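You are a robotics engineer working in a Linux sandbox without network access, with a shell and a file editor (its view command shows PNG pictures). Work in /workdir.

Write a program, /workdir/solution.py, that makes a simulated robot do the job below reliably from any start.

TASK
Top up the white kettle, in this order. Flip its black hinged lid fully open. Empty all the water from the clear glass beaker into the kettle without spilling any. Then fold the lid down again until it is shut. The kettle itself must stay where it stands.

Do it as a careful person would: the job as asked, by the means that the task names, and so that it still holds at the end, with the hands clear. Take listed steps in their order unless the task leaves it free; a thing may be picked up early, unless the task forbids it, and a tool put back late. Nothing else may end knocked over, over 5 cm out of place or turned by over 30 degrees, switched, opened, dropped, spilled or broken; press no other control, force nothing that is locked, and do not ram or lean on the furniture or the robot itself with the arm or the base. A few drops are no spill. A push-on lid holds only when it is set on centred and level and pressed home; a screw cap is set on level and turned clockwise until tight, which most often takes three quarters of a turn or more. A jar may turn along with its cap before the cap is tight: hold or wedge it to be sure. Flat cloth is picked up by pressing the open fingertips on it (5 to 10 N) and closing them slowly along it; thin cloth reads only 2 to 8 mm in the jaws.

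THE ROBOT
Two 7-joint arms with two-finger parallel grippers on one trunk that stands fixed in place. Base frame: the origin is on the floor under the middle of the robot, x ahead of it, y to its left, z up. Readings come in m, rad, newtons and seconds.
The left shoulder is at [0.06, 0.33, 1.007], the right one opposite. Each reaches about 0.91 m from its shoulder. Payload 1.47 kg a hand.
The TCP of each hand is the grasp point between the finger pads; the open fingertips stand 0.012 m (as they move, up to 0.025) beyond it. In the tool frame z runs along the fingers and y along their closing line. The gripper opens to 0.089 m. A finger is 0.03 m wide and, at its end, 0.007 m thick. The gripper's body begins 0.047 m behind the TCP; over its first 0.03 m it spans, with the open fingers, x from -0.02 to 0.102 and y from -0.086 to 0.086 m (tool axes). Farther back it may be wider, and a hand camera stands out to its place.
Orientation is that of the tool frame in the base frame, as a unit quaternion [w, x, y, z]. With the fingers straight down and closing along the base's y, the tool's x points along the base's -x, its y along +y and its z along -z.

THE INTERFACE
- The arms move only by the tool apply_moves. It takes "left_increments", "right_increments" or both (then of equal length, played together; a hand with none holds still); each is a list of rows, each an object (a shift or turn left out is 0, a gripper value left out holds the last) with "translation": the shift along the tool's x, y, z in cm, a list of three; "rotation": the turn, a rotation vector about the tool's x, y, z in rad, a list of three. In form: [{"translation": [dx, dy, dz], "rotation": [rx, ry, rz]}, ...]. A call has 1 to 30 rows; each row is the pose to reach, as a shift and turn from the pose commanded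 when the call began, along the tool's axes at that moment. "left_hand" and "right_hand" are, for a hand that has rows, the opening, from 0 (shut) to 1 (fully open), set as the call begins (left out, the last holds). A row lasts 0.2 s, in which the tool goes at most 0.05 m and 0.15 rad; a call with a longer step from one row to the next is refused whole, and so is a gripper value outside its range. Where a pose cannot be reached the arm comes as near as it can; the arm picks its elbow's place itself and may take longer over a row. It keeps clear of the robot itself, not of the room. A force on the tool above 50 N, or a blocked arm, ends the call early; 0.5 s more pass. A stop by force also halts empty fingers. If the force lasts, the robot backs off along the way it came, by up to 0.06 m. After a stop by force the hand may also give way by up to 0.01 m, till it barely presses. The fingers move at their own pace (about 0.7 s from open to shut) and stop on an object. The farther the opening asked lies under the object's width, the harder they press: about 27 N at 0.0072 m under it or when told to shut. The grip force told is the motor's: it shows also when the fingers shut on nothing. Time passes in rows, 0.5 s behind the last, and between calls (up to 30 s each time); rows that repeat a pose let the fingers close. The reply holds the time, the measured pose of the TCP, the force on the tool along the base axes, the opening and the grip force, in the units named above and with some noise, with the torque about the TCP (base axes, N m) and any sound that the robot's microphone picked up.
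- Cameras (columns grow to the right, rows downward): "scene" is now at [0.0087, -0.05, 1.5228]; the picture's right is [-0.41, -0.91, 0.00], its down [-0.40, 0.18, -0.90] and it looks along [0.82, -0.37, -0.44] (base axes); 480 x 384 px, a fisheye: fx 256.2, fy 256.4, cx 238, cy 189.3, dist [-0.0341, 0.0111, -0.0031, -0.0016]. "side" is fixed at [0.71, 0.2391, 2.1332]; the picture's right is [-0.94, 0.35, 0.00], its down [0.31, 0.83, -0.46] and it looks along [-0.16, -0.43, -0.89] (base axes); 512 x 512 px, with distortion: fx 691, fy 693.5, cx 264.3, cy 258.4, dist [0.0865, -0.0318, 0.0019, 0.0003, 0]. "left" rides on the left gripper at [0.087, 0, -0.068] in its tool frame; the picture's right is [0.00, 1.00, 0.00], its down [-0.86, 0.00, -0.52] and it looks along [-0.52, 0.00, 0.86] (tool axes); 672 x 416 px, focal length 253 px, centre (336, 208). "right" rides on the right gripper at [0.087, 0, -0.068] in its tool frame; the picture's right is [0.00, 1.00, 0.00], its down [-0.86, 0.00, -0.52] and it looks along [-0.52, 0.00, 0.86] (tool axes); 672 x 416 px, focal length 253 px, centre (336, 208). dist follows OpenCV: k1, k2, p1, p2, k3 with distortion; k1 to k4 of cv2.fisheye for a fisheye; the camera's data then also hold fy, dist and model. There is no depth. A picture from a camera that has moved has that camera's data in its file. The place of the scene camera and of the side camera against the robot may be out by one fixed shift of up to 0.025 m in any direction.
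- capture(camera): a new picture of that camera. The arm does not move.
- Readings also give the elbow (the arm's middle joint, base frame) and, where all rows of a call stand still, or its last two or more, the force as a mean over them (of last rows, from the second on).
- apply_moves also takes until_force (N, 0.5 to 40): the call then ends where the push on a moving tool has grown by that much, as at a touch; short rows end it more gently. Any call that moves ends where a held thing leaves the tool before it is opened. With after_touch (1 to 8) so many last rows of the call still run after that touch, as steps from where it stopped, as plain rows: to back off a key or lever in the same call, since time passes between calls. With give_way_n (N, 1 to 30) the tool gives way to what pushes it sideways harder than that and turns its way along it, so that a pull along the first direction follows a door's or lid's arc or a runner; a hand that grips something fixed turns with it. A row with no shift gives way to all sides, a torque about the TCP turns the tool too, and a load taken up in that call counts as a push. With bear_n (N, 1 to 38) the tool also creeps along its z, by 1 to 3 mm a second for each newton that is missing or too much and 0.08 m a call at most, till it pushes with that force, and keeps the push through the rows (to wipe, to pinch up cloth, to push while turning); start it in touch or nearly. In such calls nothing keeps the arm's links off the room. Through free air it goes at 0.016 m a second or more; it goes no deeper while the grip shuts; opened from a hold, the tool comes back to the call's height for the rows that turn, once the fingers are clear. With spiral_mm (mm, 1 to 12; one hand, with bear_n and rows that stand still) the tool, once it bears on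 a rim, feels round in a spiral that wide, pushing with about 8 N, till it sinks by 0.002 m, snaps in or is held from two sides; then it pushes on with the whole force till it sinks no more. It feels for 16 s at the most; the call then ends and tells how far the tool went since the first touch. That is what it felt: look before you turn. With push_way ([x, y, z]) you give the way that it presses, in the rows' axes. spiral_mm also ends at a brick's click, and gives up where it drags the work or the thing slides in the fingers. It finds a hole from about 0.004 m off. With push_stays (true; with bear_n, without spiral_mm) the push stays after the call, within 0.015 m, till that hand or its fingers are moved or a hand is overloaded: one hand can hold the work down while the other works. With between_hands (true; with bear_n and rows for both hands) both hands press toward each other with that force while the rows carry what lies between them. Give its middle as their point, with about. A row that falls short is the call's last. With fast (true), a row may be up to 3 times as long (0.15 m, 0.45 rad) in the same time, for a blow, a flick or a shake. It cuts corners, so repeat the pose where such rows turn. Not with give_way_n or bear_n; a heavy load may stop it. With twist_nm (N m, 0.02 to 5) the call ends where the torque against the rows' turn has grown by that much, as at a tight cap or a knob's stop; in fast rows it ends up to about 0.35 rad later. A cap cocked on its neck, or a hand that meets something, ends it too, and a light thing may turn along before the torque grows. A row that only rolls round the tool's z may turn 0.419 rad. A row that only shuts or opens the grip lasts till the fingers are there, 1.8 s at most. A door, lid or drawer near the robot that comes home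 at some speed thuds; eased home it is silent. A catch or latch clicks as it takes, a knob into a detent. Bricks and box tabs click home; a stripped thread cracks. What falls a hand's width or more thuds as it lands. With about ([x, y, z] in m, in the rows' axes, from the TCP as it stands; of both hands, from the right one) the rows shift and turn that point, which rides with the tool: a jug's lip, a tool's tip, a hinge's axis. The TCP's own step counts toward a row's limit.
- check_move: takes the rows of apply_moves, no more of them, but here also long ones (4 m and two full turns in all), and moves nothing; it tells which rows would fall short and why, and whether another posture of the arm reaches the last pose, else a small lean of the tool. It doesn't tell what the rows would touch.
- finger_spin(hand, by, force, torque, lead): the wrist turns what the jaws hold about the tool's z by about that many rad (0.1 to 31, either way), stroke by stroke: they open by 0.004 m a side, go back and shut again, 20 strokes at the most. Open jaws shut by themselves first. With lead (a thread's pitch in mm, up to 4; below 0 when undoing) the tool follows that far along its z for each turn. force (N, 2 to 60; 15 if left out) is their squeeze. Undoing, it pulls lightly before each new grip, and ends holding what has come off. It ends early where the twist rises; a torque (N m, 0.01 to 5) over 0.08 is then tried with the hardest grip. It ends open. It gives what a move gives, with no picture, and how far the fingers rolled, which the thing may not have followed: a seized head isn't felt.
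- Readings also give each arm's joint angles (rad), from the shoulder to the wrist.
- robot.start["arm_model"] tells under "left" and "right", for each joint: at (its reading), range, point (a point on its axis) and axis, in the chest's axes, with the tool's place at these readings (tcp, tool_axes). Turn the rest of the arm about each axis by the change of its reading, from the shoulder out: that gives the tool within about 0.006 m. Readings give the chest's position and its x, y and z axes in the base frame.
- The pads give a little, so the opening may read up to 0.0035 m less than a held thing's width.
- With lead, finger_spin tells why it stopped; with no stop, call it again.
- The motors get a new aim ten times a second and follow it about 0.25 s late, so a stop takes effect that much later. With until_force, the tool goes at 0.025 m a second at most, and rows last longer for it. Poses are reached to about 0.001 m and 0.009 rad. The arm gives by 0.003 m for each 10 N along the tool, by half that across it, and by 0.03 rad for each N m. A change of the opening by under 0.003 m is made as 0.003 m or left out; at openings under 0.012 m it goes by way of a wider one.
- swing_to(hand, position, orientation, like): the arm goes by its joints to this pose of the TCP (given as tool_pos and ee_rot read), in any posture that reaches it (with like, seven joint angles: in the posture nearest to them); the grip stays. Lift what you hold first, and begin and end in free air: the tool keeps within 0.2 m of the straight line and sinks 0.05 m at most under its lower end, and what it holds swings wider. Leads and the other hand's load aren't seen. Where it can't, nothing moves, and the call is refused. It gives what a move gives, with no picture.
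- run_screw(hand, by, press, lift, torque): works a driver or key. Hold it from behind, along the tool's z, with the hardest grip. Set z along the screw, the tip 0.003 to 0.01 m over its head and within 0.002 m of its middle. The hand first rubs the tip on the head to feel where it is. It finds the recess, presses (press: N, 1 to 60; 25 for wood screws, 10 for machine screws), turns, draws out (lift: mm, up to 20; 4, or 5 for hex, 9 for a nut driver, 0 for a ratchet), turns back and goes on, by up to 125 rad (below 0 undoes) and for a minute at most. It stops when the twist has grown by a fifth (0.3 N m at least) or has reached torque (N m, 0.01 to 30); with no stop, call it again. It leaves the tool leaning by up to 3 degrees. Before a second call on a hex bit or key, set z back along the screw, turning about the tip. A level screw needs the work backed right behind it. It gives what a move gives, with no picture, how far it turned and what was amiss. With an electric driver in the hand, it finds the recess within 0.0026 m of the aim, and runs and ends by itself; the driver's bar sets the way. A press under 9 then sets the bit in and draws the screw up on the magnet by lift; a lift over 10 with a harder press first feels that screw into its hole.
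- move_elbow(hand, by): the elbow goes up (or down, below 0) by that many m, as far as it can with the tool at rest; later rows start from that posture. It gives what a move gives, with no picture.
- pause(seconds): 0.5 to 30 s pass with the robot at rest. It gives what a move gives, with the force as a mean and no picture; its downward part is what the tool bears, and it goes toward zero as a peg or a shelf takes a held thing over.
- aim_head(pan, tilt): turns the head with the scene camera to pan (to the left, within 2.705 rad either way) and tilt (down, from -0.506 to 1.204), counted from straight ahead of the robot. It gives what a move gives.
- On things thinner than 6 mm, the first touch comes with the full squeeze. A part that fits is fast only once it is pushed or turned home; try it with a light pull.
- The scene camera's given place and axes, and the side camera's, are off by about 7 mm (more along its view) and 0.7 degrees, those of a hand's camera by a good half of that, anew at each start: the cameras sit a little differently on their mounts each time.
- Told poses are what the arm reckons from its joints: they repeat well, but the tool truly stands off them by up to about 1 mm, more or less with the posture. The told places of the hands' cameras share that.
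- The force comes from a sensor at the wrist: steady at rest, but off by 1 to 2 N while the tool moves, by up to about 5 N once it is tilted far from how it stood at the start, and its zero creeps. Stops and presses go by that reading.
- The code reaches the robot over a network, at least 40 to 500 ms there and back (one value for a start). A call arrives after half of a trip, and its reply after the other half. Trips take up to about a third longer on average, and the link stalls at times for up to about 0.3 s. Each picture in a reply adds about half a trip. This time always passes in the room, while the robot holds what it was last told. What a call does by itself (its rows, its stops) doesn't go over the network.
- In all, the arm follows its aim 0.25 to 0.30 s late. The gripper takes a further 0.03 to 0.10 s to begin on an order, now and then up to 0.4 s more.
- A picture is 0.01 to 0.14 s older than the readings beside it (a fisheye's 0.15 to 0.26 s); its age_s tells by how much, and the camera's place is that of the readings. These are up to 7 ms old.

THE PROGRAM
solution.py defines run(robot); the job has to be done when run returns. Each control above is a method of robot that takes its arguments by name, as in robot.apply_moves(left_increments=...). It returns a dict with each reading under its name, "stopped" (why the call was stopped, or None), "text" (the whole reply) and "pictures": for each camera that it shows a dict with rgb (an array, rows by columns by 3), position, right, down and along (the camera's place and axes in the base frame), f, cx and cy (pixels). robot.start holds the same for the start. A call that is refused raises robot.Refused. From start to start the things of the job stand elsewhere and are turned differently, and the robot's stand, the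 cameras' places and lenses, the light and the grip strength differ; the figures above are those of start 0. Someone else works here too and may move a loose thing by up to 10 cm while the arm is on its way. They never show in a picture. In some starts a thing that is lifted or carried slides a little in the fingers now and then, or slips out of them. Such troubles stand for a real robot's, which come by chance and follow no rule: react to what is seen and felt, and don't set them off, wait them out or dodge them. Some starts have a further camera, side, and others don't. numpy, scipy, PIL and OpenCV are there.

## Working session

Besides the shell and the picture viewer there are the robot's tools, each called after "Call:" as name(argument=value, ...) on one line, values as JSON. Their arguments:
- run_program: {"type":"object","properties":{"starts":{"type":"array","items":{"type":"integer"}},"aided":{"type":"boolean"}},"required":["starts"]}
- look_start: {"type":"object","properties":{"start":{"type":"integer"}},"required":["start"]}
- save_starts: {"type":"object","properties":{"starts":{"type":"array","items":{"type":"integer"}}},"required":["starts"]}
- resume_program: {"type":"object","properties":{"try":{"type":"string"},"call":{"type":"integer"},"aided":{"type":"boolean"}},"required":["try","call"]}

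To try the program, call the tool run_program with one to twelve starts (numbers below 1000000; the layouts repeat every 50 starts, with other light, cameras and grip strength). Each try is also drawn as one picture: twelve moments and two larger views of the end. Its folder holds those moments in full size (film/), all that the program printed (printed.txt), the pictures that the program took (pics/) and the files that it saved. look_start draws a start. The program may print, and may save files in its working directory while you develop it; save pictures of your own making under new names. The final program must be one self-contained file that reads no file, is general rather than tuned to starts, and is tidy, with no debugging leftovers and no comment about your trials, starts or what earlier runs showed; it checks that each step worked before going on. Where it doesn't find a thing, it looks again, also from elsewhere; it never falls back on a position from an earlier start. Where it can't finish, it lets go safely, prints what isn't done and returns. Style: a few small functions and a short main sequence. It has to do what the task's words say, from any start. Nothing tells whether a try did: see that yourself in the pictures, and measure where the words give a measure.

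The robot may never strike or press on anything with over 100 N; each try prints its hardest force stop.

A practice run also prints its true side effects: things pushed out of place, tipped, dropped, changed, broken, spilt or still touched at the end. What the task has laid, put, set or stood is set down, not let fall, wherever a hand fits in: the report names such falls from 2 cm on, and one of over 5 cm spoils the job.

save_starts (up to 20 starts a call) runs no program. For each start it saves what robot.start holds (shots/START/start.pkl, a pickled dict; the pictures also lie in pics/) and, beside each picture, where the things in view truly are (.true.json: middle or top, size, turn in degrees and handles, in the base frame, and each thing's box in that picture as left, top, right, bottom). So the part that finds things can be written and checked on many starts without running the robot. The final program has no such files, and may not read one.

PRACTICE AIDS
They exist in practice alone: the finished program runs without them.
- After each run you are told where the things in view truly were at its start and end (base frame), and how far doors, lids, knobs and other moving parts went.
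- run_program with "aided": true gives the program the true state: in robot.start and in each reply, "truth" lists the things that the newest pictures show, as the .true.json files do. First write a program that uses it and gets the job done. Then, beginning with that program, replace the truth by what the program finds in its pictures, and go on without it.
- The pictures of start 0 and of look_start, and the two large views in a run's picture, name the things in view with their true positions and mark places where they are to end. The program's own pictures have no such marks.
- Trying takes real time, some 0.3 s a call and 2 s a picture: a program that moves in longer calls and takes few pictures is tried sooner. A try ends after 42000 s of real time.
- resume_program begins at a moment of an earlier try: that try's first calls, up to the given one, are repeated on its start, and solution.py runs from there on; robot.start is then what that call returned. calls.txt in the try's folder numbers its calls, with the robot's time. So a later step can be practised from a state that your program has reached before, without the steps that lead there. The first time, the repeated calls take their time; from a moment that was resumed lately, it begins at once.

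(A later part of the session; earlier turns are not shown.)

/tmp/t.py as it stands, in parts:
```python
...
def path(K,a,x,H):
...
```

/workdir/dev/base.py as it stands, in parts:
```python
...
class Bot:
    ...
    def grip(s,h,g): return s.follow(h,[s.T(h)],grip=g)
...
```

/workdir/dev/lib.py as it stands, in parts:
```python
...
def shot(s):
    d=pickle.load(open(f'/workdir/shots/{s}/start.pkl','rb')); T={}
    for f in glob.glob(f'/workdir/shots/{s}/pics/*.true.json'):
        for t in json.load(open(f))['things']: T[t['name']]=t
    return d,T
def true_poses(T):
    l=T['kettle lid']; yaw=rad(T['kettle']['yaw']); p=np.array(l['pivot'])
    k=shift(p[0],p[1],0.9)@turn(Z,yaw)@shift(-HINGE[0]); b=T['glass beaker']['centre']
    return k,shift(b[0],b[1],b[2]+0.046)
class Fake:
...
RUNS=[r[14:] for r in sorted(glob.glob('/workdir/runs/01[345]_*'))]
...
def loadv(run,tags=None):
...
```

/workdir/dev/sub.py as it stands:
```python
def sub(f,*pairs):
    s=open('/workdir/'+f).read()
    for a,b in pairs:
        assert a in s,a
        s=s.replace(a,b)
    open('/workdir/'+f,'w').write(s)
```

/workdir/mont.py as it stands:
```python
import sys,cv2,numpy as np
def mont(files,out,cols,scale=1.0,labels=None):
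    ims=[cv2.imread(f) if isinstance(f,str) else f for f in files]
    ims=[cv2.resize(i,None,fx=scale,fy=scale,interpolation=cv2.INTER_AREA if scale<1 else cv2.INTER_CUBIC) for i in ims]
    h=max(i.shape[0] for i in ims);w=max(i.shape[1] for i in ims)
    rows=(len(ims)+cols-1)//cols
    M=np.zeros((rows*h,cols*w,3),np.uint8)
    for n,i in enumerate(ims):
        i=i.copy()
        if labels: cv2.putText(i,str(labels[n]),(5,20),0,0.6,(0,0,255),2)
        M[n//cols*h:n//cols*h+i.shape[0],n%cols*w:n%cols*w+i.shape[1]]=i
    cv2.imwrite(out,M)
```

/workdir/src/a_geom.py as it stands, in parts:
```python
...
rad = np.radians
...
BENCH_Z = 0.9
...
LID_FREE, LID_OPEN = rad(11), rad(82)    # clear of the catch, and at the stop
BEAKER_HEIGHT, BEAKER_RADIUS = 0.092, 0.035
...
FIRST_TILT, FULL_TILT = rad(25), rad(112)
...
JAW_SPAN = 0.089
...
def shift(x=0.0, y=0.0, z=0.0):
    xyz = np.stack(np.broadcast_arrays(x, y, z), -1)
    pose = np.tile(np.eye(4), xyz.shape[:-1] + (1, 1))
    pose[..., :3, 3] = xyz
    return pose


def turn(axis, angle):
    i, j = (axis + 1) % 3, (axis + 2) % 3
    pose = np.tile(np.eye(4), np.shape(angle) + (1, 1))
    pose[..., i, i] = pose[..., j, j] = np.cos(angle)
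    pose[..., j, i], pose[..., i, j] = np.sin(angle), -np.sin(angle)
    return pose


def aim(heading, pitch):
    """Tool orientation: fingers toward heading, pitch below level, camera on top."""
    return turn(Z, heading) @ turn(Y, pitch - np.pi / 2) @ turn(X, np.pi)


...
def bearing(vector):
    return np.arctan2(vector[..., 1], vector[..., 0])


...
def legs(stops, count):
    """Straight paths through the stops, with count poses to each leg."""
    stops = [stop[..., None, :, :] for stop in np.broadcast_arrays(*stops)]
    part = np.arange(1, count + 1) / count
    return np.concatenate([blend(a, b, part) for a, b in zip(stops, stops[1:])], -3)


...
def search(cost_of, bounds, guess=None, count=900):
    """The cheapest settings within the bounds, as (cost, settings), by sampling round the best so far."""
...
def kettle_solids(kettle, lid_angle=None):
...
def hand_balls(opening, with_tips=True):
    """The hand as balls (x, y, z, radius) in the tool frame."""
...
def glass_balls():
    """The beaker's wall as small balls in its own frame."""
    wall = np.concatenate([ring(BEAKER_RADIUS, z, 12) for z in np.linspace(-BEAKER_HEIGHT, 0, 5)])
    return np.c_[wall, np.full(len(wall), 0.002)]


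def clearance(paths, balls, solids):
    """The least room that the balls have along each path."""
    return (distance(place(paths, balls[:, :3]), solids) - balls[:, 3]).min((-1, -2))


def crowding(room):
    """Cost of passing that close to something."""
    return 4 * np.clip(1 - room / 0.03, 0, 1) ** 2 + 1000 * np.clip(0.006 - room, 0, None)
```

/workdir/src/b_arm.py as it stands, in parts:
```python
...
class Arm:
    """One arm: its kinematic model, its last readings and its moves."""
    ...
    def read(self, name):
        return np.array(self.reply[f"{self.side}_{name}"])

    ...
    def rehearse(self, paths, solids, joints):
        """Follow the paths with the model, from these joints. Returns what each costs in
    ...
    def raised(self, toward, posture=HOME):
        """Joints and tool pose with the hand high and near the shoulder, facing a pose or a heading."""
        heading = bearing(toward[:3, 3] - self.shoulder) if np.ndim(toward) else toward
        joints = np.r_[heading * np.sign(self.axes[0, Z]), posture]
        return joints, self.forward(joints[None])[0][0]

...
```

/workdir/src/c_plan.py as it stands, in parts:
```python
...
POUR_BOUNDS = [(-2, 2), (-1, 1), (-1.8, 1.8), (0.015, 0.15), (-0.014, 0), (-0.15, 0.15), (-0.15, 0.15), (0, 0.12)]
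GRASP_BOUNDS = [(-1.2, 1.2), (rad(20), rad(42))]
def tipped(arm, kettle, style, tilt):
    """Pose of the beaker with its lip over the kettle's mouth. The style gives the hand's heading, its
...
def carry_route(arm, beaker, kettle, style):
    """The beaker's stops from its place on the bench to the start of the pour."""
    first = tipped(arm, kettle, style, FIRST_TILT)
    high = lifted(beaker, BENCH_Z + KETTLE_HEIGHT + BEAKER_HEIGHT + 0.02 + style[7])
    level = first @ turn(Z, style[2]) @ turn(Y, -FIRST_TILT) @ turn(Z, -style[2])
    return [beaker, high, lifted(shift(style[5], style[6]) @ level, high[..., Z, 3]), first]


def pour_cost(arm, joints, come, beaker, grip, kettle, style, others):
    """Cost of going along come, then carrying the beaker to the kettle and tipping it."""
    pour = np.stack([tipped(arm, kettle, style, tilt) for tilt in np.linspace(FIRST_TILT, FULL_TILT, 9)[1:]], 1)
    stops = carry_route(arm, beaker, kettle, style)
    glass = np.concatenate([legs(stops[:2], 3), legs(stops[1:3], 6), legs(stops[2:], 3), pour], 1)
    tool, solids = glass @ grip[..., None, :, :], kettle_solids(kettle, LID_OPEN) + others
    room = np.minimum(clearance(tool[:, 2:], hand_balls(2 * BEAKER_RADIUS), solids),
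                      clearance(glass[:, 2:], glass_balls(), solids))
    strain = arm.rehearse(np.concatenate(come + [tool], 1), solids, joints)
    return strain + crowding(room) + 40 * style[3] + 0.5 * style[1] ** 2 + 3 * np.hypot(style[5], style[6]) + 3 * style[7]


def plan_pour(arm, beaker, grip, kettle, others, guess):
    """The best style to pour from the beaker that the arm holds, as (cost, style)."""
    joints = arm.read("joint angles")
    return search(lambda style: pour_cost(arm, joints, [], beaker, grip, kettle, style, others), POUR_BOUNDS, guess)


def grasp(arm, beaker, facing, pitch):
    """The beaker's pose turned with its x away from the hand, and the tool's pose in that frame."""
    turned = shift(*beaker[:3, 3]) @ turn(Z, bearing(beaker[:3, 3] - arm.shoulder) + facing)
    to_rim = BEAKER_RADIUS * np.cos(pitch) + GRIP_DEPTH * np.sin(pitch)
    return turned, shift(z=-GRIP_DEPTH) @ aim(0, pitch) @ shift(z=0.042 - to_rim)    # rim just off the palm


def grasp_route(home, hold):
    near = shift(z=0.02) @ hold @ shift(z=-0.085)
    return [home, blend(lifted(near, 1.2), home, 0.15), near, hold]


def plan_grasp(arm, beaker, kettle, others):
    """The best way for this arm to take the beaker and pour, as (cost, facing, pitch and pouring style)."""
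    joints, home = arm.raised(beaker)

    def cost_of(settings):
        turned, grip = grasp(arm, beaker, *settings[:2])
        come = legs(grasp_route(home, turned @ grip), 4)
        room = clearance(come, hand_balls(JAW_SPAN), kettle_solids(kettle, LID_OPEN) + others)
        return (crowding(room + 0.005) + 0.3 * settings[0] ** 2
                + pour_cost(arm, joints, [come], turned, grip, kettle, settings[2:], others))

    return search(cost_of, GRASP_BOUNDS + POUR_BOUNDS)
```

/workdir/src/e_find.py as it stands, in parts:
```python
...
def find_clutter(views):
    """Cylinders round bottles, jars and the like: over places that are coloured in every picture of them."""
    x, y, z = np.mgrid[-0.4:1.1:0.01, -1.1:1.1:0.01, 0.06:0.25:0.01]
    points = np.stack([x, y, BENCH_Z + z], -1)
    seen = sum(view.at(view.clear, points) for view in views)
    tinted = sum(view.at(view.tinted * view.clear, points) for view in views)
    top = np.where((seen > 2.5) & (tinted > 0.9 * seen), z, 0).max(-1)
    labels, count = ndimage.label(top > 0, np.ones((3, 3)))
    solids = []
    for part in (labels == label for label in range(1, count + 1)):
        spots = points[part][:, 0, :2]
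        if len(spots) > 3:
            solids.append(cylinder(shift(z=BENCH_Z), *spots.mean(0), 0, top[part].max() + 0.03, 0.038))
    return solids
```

```bash
cd /workdir && for r in runs/01[345]*; do echo "$(basename $r) $(grep -A1 '^open' $r/printed.txt | tr '\n' ' ') $(grep '^lift' $r/printed.txt | tr -s ' ')  $(grep '^press' $r/printed.txt| tr -s ' ') $(grep '^click' $r/printed.txt| tr -s ' ')"; done
```

```text
013_start1 open [-1.3 -2.8  0.4] 81.9  lift [ 0.7 -0.4 -1.9 -3.2 -4.6 -1.8 0.8 1.3 2.5 2.4]  press [3.3 3.4 3.8 4.1 5. 5.3 6.3 6.6 5.8 6. 6.6 7.3] click at -2.5 click
013_start17 open [ 0.9  1.9 -3.5] 82.0  lift [ 0.5 -2.3 -5.9 -6.8 -9.6 -10.2 -13.1 -14.7 -0.3 0.6]  press [ 1.3 2.3 3.7 5.4 5.4 7.3 7.9 9.7 9.8 14.8] click at -1.5 click
014_start0 open [-0.8 -3.5  5.5] 81.8  lift [ 0.1 -0.1 -1.2 -1.2 -2.2 -4.4 -8.2 -8. -9.2 1.4 1.9 1.5 2.6 2.4]  press [ 3.6 2.8 3.5 3.9 4.2 4.2 5. 5.7 6. 6.3 6.8 7. 7.9 10.4 10.5] click at -4.0 click
014_start13 open [-2.1 -2.5 -0.7] 82.0  lift [-0.6 -3.5 -0.8 2.1 2.6 2.3 2.4 2.3 1.4 0.7 1. 0.5 0.7 0.9]  press [1.5 2.4 2.4 2.3 3. 3.3 3.2 3.8] click at -0.5 click
014_start2 open [ 2.9 -0.9  2.3] 82.0  lift [ 0. 0. -2.2 -3.1 -3.1 -5.2 0.3 1.1 0.6 0. -0.5 -0.9 -0.3 -0.4]  press [1.9 2.5 2. 3.3 2.7 2.5 3.4 3. ] click at -0.5 click
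014_start20 open [-0.5  0.2  4.7] 81.9  lift [ 0. -2.5 -4.8 -5.7 -7.8 1.8 2.1 1.8 1. 1.8 0.9 1.7 0.4 1.1]  press [0.3 1.3 1.9 2.8 2.5 2.9 4.7 4.3 6. 8. ] click at -1.5 click
014_start21 open [-0.8 -1.9 -1.1] 82.0  lift [-0.8 -2.1 -2.7 -3.3 -4.4 -4.5 -4. -6.9 -2.9 -0.7 -1.6 -1.5 -0.8 -0.6]  press [-0.7 -0.4 0.4 0.4 0.1 0.8 1.4 1.2 2.2 2. 3.1 3.5 6.4] click at -3.0 click
014_start28 open [-1.2  2.  -0.2] 81.8  lift [-0.4 -2.8 -3.9 -6.4 -7.6 -9.4 -9.9 -1. 0.4 1. 0.7 1.2 1.3 1. ]  press [-0.9 0.2 0.3 1.8 1.2 2.5 3.2 7.1 6.5] click at -1.0 click
014_start33 open [-3.2 -0.2 -3.2] 82.0  lift [-1.2 -1.7 -2.8 -2.6 -5.9 -3.5 -3.8 -3.1 -3.4 -2.7 -2. -2.4 -2.2 -3.2]  press [3.9 3.2 2.3 2. 4.2 3.4 3.7 2.5] click at -0.5 click
014_start36 open [-2.4  0.6  0.1] 82.0  lift [-2.7 -5.1 -1.5 -0.4 0.7 1.2 0.8 1.4 2.6 2.1 3. 1.9 3.3 2.5]  press [1.9 2.7 2.6 2.9 3.2 3.4 4.3 4.9 7.5 8.2] click at -1.5 click
014_start37 open [-1.3 -1.5  4.7] 82.0  lift [ 0.5 -1.1 -2.9 -4.3 -7. -8.7 -10.4 -10.4 -15. -15.4 -14.8 1.6 2.5 -0.3]  press [ 0.1 1.1 2.3 2.2 2.7 3.8 4.2 4.9 5. 11.2 15.8 14.9] click at -2.5 click
014_start4 open [-1.3 -0.5  4.4] 82.0  lift [ 1.4 0.7 -1.7 -2.8 -5.6 -8. -8.7 -8.7 -9.8 -1.8 3.1 3.1 3. 3.4]  press [1.5 1.6 1.9 2.6 2.4 2.7 3.6 4.8 4.5 5.6 8.7 9.1 9.7] click at -3.0 click
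014_start6 open [1.6 0.2 4.9] 82.0  lift [ 0.2 -0.1 -2.4 -4.4 -4.3 -7. -0.5 3.6 3.2 1.3 0.7 1.4 1.5 1.3]  press [-0.4 1. 0.7 1.8 1.5 2.9 4.8 7.2 10.7] click at -1.0 click
014_start7 open [0.7 0.7 2.7] 82.0  lift [-0.1 -0.4 -1.2 -3.6 -0.2 0.8 0.9 -0.1 0.5 -0.1 -0.2 0. 0. 0.2]  press [-1.6 -1.2 -0.5 -1.3 0.3 -0.1 1.2 1.4 2.3 2.2 2.4] click at -2.0 click
015_start10 open [  0.1   1.4 -12.9] 81.8  lift [ -2. -3.9 -6. -6.9 -7.9 -8.3 -9.3 -15.6 -15.6 -15.1 -15.8 -16.3 -16.5 -16.3]  press [ 1.3 1.6 1.7 2.2 2.2 3.3 3.7 4.8 5.9 6. 11. 13.3] click at -2.5 click
015_start11 open [1.2 0.  3.4] 82.0  lift [ 0.3 -0.7 -0.7 -1.6 -2. -4.4 -7.4 3.8 2.6 2.9 2.6 2.8 1.7 0.7]  press [-0.3 -0.7 0.2 0.6 1.4 1.4 2.7 5.7 5.6] click at -1.0 click
015_start15 open [-0.2  0.9  5.7] 82.0  lift [ 0. 0. -1.1 -2.2 -2.4 -3.6 -13.1 0.4 2.8 1.8 1. 1.6 1.4 1.2]  press [-0.7 -0.3 0.5 0.5 1.4 1.3 2.9 3.1 4.7 3.9 9.4 12.6] click at -2.5 click
015_start18 open [ 2.   2.5 -0.2] 82.0  lift [-1.8 -3.5 -5.4 -6.8 1.1 3.3 3.1 2.2 2.1 2.6 1.4 -1.9 -2. -1.9]  press [0.4 1. 2. 2.7 3.9 4. 5.6 6. 5.4 5.5 6. 6.6] click at -2.5 click
015_start22 open [-0.7  2.4 -4.1] 82.0  lift [ 0.5 -1.4 -2.4 -1.6 -0.5 0.9 1.2 1.7 2.2 2. 2.1 1.8 2.2 2.1]  press [2.2 2.6 3.4 3.7 4. 4.6 4.2 4.7 4.5] click at -1.0 click
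015_start25 open [ 0.9 -2.5 -2.9] 82.0  lift [-1. -3. -4.1 -5. -3. -1.9 -2.7 -2.7 -3.4 -2.3 -3.1 -2.6 -2.2 -3.2]  press [-0.1 1. 1.1 1. 1.8 0.9 1.7 2.1] click at -0.5 click
015_start27 open [0.5 0.4 3. ] 81.9  lift [ 0. -1.6 -3.4 -3.5 -6.3 -8.2 -10.7 -10.9 1.2 1. 0. 0.6 0.1 0. ]  press [ 0.7 1. 0.4 2. 3. 3.9 3.7 5.5 5.3 10.5 15.1] click at -2.0 click
015_start29 open [  0.9  -1.4 -11.8] 81.9  lift [ 0.1 0.7 -0.8 -0.8 -2.1 -5. -8.1 -13.1 -13. -15. -14.9 -15.5 -15.5 -16.5]   
015_start30 open [ 0.  -0.1  1.6] 81.9  lift [ 0.4 -0.8 -2.6 -3.2 -4.7 -6.8 -9.9 0.9 1.4 0. -0.2 -0.2 0.3 -0.5]  press [0.7 0.1 0. 0.3 1.8 1.6 2.2 2.8 1.7] click at -1.0 click
015_start32 open [-0.9 -1.4  5.5] 76.1  lift [ -0.2 -1.1 -0.8 -2. -1.8 -3.4 -4.8 -5.7 -8.8 -10.4 -11.1 -11.8 -11.8 0.8]   
015_start38 open [-1.   0.4  3.7] 82.0  lift [ 0.3 0.5 -0.8 -1.6 -1.2 -6.4 -2.7 -0.1 -0.3 -0.4 -0.4 -0.3 -0.8 0.2]  press [-1.2 -0.5 -0.6 0.2 0.4 2.8 2.7 3.2 4. 3.9 3.6 4. ] click at -2.5 click
015_start8 open [-0.9 -2.5 -3.4] 82.0  lift [-1.8 -3.6 -4.8 -2.4 -1.3 -0.1 0.6 0.8 -0.2 0.3 -0.3 -1. -1.3 -1.7]  press [3.4 3.2 2.7 3. 2.1 3.4 3.9 4.2 5. 5.3 5.4] click at -2.0 click
```

```bash
cd /workdir && for r in runs/01[345]*; do echo "$(basename $r) $(grep '^touch' $r/printed.txt) $(grep '^weight' $r/printed.txt) $(grep '^lost' $r/printed.txt) $(grep '^empty' $r/printed.txt) $(grep '^grasp' $r/printed.txt| tr -s ' ')"; done; cat dev/tplan.py
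```

```text
013_start1 touch True 0.002572791854487444 weight [ 1.   0.3 -5.1]   grasp right 3.32157293792408 [-22.842 31.817 -56.102 -26.969 -42.63 ] [ 0.038 -0.014 -0.118 -0.026 0.08 ]
013_start17 touch True 0.001979504161627288 weight [ 1.4  1.1 -6.3]   grasp left 3.84084929381544 [ 43.247 31.366 -100.245 18.247 19.957] [ 0.052 -0.018 0.051 -0.009 0.116]
014_start0 touch True 0.0036522404335880276 weight [ 0.  -0.1 -2.1]   grasp right 2.066095913516793 [-18.763 25.442 -28.718 5.44 -37.383] [ 0.018 -0.018 -0.018 -0.028 0.067]
014_start13 touch True 0.0020005108594143284 weight [ 0.  -0.1 -2.3]   grasp right 3.0355472091794753 [33.776 30.998 71.764 25.225 34.881] [ 0.043 -0.017 -0.037 0.002 0.092]
014_start2 touch True 0.0001573146419208138 weight [-0.1 -0.2 -1.9]   grasp left 5.872731809804572 [ 34.559 26.257 -62.577 2.805 -31.948] [ 0.13 -0.018 0.042 -0.023 0.049]
014_start20 touch True 0.014625944949295033 weight [-0.1 -0.2 -2.4]   grasp left 6.488951331154864 [-23.518 23.851 48.671 -9.808 70.997] [ 0.136 -0.015 -0.138 -0.082 0.109]
014_start21 touch True 0.0012393853834008484 weight [-0.1  0.1 -1.7]   grasp right 3.9332459208610784 [-24.262 25.915 51.138 26.716 77.507] [ 0.062 -0.014 0.093 -0.069 0. ]
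014_start28 touch True 6.674628770997337e-05 weight [ 0.1 -0.1 -2.1]   grasp left 3.659185600707148 [ 23.115 24.959 -58.55 -23.19 -66.405] [ 0.049 -0.014 0.094 0.023 0.105]
014_start33 touch True -0.0008737930949367367 weight [ 0.3  0.2 -2.3]   grasp left 2.1730504475883916 [11.092 20.217 46.2 13.026 36.336] [ 0.019 -0.017 -0.136 0.057 0.005]
014_start36 touch True 0.005492289179862442 weight [-0.1  0.1 -1.8]   grasp right 2.1067907473051135 [-36.01 23.996 -57.72 -21.842 -35.475] [ 0.02 -0.018 -0. -0.059 0.018]
014_start37 touch True -8.290042547443033e-05 weight [ 0.   0.2 -2.1]   grasp right 5.81778584172106 [17.134 20.738 0.624 -2.436 78.777] [ 0.138 -0.012 -0.023 -0.031 0. ]
014_start4 touch True 0.00038683943625295036 weight [-0.1 -0.2 -2.3]   grasp left 2.1853460076340987 [19.312 24.874 85.6 5.39 45.397] [ 0.027 -0.016 0.006 0.021 0.013]
014_start6 touch True 0.011300971476670418 weight [ 0.4  0.6 -2.6]   grasp right 5.951748697659095 [23.308 23.087 59.356 -2.212 63.392] [ 0.13 -0.012 -0.061 -0.097 0.007]
014_start7 touch True -0.0003252913945992475 weight [ 0.  -0.2 -2.2]   grasp right 5.478238332529638 [-27.445 21.404 19.182 -18.453 49.462] [ 0.123 -0.012 -0.092 -0.078 0.003]
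015_start10 touch True 0.00012960730322819636 weight [ 0.2 -0.1 -2.3] lost [-0.2  0.1  1. ] empty [ 0.   0.1 -0.8] grasp left 5.369629918428255 [ 26.897 20. -21.271 -26.718 -95.071] [ 0.067 -0.01 -0.149 -0.026 0.002]
015_start11 touch True -0.00013571816012547533 weight [-0.1 -0.1 -1.9] lost [0.  0.  1.5] empty [-0.1  0.  -0.3] grasp right 7.013291610752115 [-38.093 28.264 12.805 -1.859 80.589] [ 0.147 -0.015 -0.027 -0.131 0.014]
015_start15 touch True 0.00019407020757156168 weight [ 0.1 -0.3 -2.1] lost [0.  0.1 0.9] empty [ 0.2  0.1 -0.8] grasp right 6.42946187338166 [-18.41 21.07 -54.403 4.413 -83.267] [ 0.146 -0.017 0.016 -0.059 0.064]
015_start18 touch True 0.0007094220028344145 weight [ 0.4  0.3 -2. ] lost [ 0.2 -0.2  1.1] empty [ 0.2  0.1 -1.6] grasp right 6.250347499419477 [-30.637 20.814 -68.095 -6.974 -66.378] [ 0.135 -0.015 0.056 -0.107 0.098]
015_start22 touch True 0.00018761017968926819 weight [-0.1  0.4 -2. ] lost [-0.1 -0.2  0.8] empty [-0.1  0.5 -1.2] grasp right 6.206164228230712 [ 24.284 23.689 -22.407 4.201 -70.863] [ 0.132 -0.012 -0.123 -0.07 0.062]
015_start25 touch True 0.003343373351185952 weight [ 0.2 -0.3 -2.3] lost [ 0.1 -0.3  1.3] empty [-0.2 -0.4 -0.9] grasp right 3.49974449769428 [-24.833 30.837 45.216 38.036 69.407] [ 0.047 -0.008 0.026 -0.04 0.026]
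015_start27 touch True 0.0001191375979683329 weight [ 0.1  0.2 -2.2] lost [0.1 0.5 1.4] empty [ 0.3 -0.1 -1.1] grasp right 6.7180972771156435 [-44.169 21.328 -29.64 9.028 -92.657] [ 0.145 -0.012 -0.006 -0.06 0.113]
015_start29  weight [ 0.1 -0.2 -2. ]   grasp left 5.485431648406474 [ 38.719 21.343 -43.342 1.007 -33.948] [ 0.11 -0.005 0.055 -0.029 0.107]
015_start30 touch True -0.00048785842045717676 weight [ 0.5  0.1 -2.1] lost [ 0.  -0.5  0.9] empty [ 0.4  0.2 -1.1] grasp right 5.97031249324373 [-22.227 26.839 43.913 -9.723 45.37 ] [ 0.123 -0.013 -0.14 -0.11 0.112]
015_start32  weight [ 0.4  0.  -2.1]   grasp left 6.357743565234256 [-11.997 20. 67.818 8.124 68.555] [ 0.122 -0.016 -0.135 -0.059 0.048]
015_start38 touch True 0.005057061855175071 weight [0.2 0.1 0.4] lost [0.  0.3 1. ] empty [ 0.1 -0.1 -0.9] grasp right 6.679757358199349 [-37.915 27.747 23.365 12.131 81.859] [ 0.144 -0.011 -0.036 -0.018 0.11 ]
015_start8 touch True 0.012805033279237099 weight [ 0.1  0.4 -1.9] lost [-0.2  0.1  0.5] empty [-0.1  0.1 -0.9] grasp right 4.284245018806271 [31.174 21.498 41.314 7.075 79.795] [ 0.076 -0.018 -0.095 -0.04 0.02 ]
exec(open('/workdir/dev/lib.py').read())
for s in range(int(sys.argv[1]),40,2):
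    d,T=shot(s); K,B=true_poses(T); out=f'{s:2d} yaw {T["kettle"]["yaw"]:4.0f} '
    t=time.time(); arms=[Arm(Fake(d),x) for x in('left','right')]
    for a0,a1 in((0,LID_OPEN),(LID_OPEN,0)):
        R=[plan_lid(a,K,a0,a1,beaker_solids(B)) for a in arms]; i=np.argmin([r[0] for r in R]); out+=f'| {"LR"[i]} {R[i][0]:4.1f} '+','.join(f'{v:.0f}' for v in np.degrees(R[i][1][:3]))
    t1=time.time()-t
    R=[plan_grasp(a,B,K,[]) for a in arms]; i=np.argmin([r[0] for r in R]); x=R[i][1]
    out+=f'|| {"LR"[i]} {R[i][0]:4.1f} '+','.join(f'{v:.0f}' for v in np.degrees(x[:5]))+f' H{x[5]:.3f} ox{x[6]:.3f}'
    print(out,f'{t1:.0f} {time.time()-t-t1:.0f}',flush=True)
```

```bash
cd /workdir && export OMP_NUM_THREADS=1 && python - <<'E'
import sys; sys.path.insert(0,'dev')
from sub import sub
s=open('src/c_plan.py').read()
a=s.index('def pour_cost'); b=s.index('def grasp(')
s=s[:a]+s[b:]
a=s.index('def plan_grasp')
s=s[:a]+'''def plan_pour(arm, beaker, kettle, others):
    """The best way for this arm to take the beaker and pour, as (cost, facing, pitch and pouring style).
    It leaves room for the beaker to slide down in the fingers."""
    joints, home = arm.raised(beaker)
    solids = kettle_solids(kettle, LID_OPEN) + others

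    def cost_of(settings):
        (turned, grip), style = grasp(arm, beaker, *settings[:2]), settings[2:]
        come, stops = legs(grasp_route(home, turned @ grip), 4), carry_route(arm, turned, kettle, style)
        pour = np.stack([tipped(arm, kettle, style, tilt) for tilt in np.linspace(FIRST_TILT, FULL_TILT, 9)[1:]], 1)
        glass = np.concatenate([legs(stops[:2], 3), legs(stops[1:3], 6), legs(stops[2:], 3), pour], 1)
        tool, slid = glass @ grip[:, None], glass[:, -11:] @ shift(z=0.015) @ grip[:, None]
        room = np.minimum(clearance(np.concatenate([tool[:, 2:], slid], 1), hand_balls(2 * BEAKER_RADIUS), solids),
                          clearance(glass[:, 2:], glass_balls(), solids))
        return (arm.rehearse(np.concatenate([come, tool], 1), solids, joints) + crowding(room)
                + crowding(clearance(come, hand_balls(JAW_SPAN), solids) + 0.005) + 0.3 * settings[0] ** 2
                + 40 * style[3] + 0.5 * style[1] ** 2 + 3 * np.hypot(style[5], style[6]) + 3 * style[7])

    return search(cost_of, GRASP_BOUNDS + POUR_BOUNDS)


def overlook(arm, target, aside):
    """A tool pose whose camera looks steeply down on the target."""
    heading, height = bearing(target[:3, 3] - arm.shoulder) + aside, BENCH_Z + 0.48
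    back = (height - target[Z, 3]) / np.tan(rad(72))
    return shift(*target[:2, 3], height) @ turn(Z, heading) @ shift(-back) @ aim(0, rad(41)) @ shift(*-CAMERA[:3, 3])


'''
open('src/c_plan.py','w').write(s)
sub('src/e_find.py',('tinted > 0.9 * seen','tinted > 0.85 * seen'))
E
cat > dev/tplan.py <<'E'
from lib import *
for run in RUNS[int(sys.argv[1])::2]:
    s=int(run.split('start')[1]); d,T=shot(s); K,B=true_poses(T); out=f'{s:2d} yaw {T["kettle"]["yaw"]:4.0f} '
    cl=find_clutter([p['view'] for p in loadv(run,['survey','over kettle','over beaker'])]); 
    near=[c for c in cl if min(np.linalg.norm((c[0]-P)[:2,3]) for P in(K,B))<0.4]
    t=time.time(); arms=[Arm(Fake(d),x) for x in('left','right')]
    R=[plan_pour(a,B,K,near) for a in arms]; i=np.argmin([r[0] for r in R]); x=R[i][1]
    out+=f'|| {"LR"[i]} {R[i][0]:4.1f} '+','.join(f'{v:.0f}' for v in np.degrees(x[:5]))+f' H{x[5]:.3f} ox{x[6]:.3f}'
    print(out,f'{time.time()-t:.0f}s',len(cl),[(round(float(np.linalg.norm((c[0]-B)[:2,3])),2),round(float(2*c[2]),2)) for c in near],flush=True)
E
cd dev; (python tplan.py 0 > /tmp/o0 & python tplan.py 1 > /tmp/o1; wait); cat /tmp/o0 /tmp/o1
```

```text
 1 yaw   -4 || R  3.0 -23,33,-60,-53,-40 H0.017 ox-0.011 7s 7 [(0.49, 0.13), (0.27, 0.13), (0.23, 0.23)]
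 0 yaw   25 || R  2.0 -13,30,-41,-15,-38 H0.016 ox-0.013 8s 7 [(0.2, 0.13), (0.33, 0.23), (0.29, 0.25), (0.29, 0.27)]
 2 yaw  163 || R  5.7 -5,24,35,6,55 H0.131 ox-0.008 7s 8 [(0.6, 0.16), (0.2, 0.13), (0.22, 0.26)]
21 yaw  106 || R  3.1 -32,25,70,28,59 H0.036 ox-0.007 7s 6 [(0.2, 0.13), (0.32, 0.22), (0.25, 0.27), (0.27, 0.21)]
33 yaw   23 || L  2.1 -1,27,61,22,39 H0.018 ox-0.014 7s 6 [(0.67, 0.16), (0.23, 0.13), (0.29, 0.24)]
37 yaw  144 || R  6.0 -29,20,3,-1,80 H0.137 ox-0.008 7s 5 [(0.6, 0.14), (0.1, 0.14), (0.12, 0.23), (0.27, 0.14)]
 6 yaw -168 || R  5.9 26,20,56,-7,68 H0.134 ox-0.007 7s 6 [(0.22, 0.14), (0.32, 0.24), (0.39, 0.13)]
10 yaw -102 || L  5.4 10,23,-66,-43,-63 H0.110 ox-0.011 7s 5 [(0.66, 0.17), (0.26, 0.14), (0.31, 0.24)]
15 yaw -152 || R  6.5 28,31,-64,-17,-82 H0.147 ox-0.013 7s 7 [(0.8, 0.15), (0.13, 0.14), (0.26, 0.22), (0.32, 0.27)]
22 yaw  -87 || R  6.0 13,21,-27,-6,-64 H0.127 ox-0.007 7s 5 [(0.64, 0.13), (0.16, 0.14), (0.21, 0.24), (0.34, 0.27)]
27 yaw -114 || R  6.5 13,20,-26,11,-77 H0.146 ox-0.013 8s 8 [(0.75, 0.16), (0.1, 0.13), (0.22, 0.24), (0.33, 0.27)]
30 yaw  178 || R  5.6 17,24,55,14,65 H0.134 ox-0.005 7s 7 [(0.2, 0.13), (0.3, 0.23), (0.36, 0.12)]
38 yaw  170 || R  6.6 -34,27,29,1,77 H0.133 ox-0.002 7s 6 [(0.15, 0.14), (0.22, 0.24), (0.33, 0.27)]
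17 yaw  -78 || L  4.1 40,23,-97,12,38 H0.015 ox-0.009 7s 9 [(0.55, 0.21), (0.21, 0.22), (0.23, 0.12)]
13 yaw   79 || R  2.9 -22,40,3,-22,-40 H0.029 ox-0.014 7s 7 [(0.1, 0.13), (0.12, 0.23), (0.31, 0.27)]
20 yaw  163 || L  6.3 -26,25,65,19,72 H0.140 ox-0.012 8s 7 [(0.68, 0.16), (0.29, 0.13), (0.33, 0.24), (0.77, 0.27)]
28 yaw  -69 || L  3.3 23,24,-67,-24,-56 H0.037 ox-0.009 7s 6 [(0.64, 0.16), (0.3, 0.14), (0.34, 0.24)]
36 yaw  -14 || R  2.1 -36,27,-57,-16,-44 H0.019 ox-0.014 7s 6 [(0.25, 0.13), (0.34, 0.23)]
 4 yaw   69 || L  2.4 25,26,89,10,43 H0.027 ox-0.012 7s 7 [(0.44, 0.15), (0.31, 0.14), (0.26, 0.24)]
 7 yaw  162 || R  5.3 -14,20,56,24,34 H0.113 ox-0.005 7s 8 [(0.11, 0.14), (0.1, 0.24), (0.31, 0.27)]
11 yaw -179 || L  6.6 -3,20,-60,-6,-45 H0.124 ox-0.014 7s 6 [(0.59, 0.13), (0.17, 0.13), (0.17, 0.24), (0.35, 0.27)]
18 yaw -148 || R  6.3 28,20,62,-5,75 H0.139 ox-0.011 7s 7 [(0.19, 0.13), (0.31, 0.23), (0.37, 0.27)]
25 yaw  109 || R  3.4 -25,28,43,29,70 H0.048 ox-0.004 7s 5 [(0.55, 0.14), (0.21, 0.12), (0.19, 0.24), (0.37, 0.14)]
29 yaw -145 || L  5.3 23,22,-45,10,-36 H0.117 ox-0.003 7s 6 [(0.58, 0.14), (0.33, 0.13), (0.35, 0.25)]
32 yaw  164 || R  6.2 -29,23,19,1,75 H0.133 ox-0.002 7s 7 [(0.75, 0.16), (0.24, 0.13), (0.32, 0.24)]
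 8 yaw  105 || R  4.3 19,21,42,4,84 H0.061 ox-0.002 7s 7 [(0.2, 0.14), (0.22, 0.24), (0.39, 0.27)]
```

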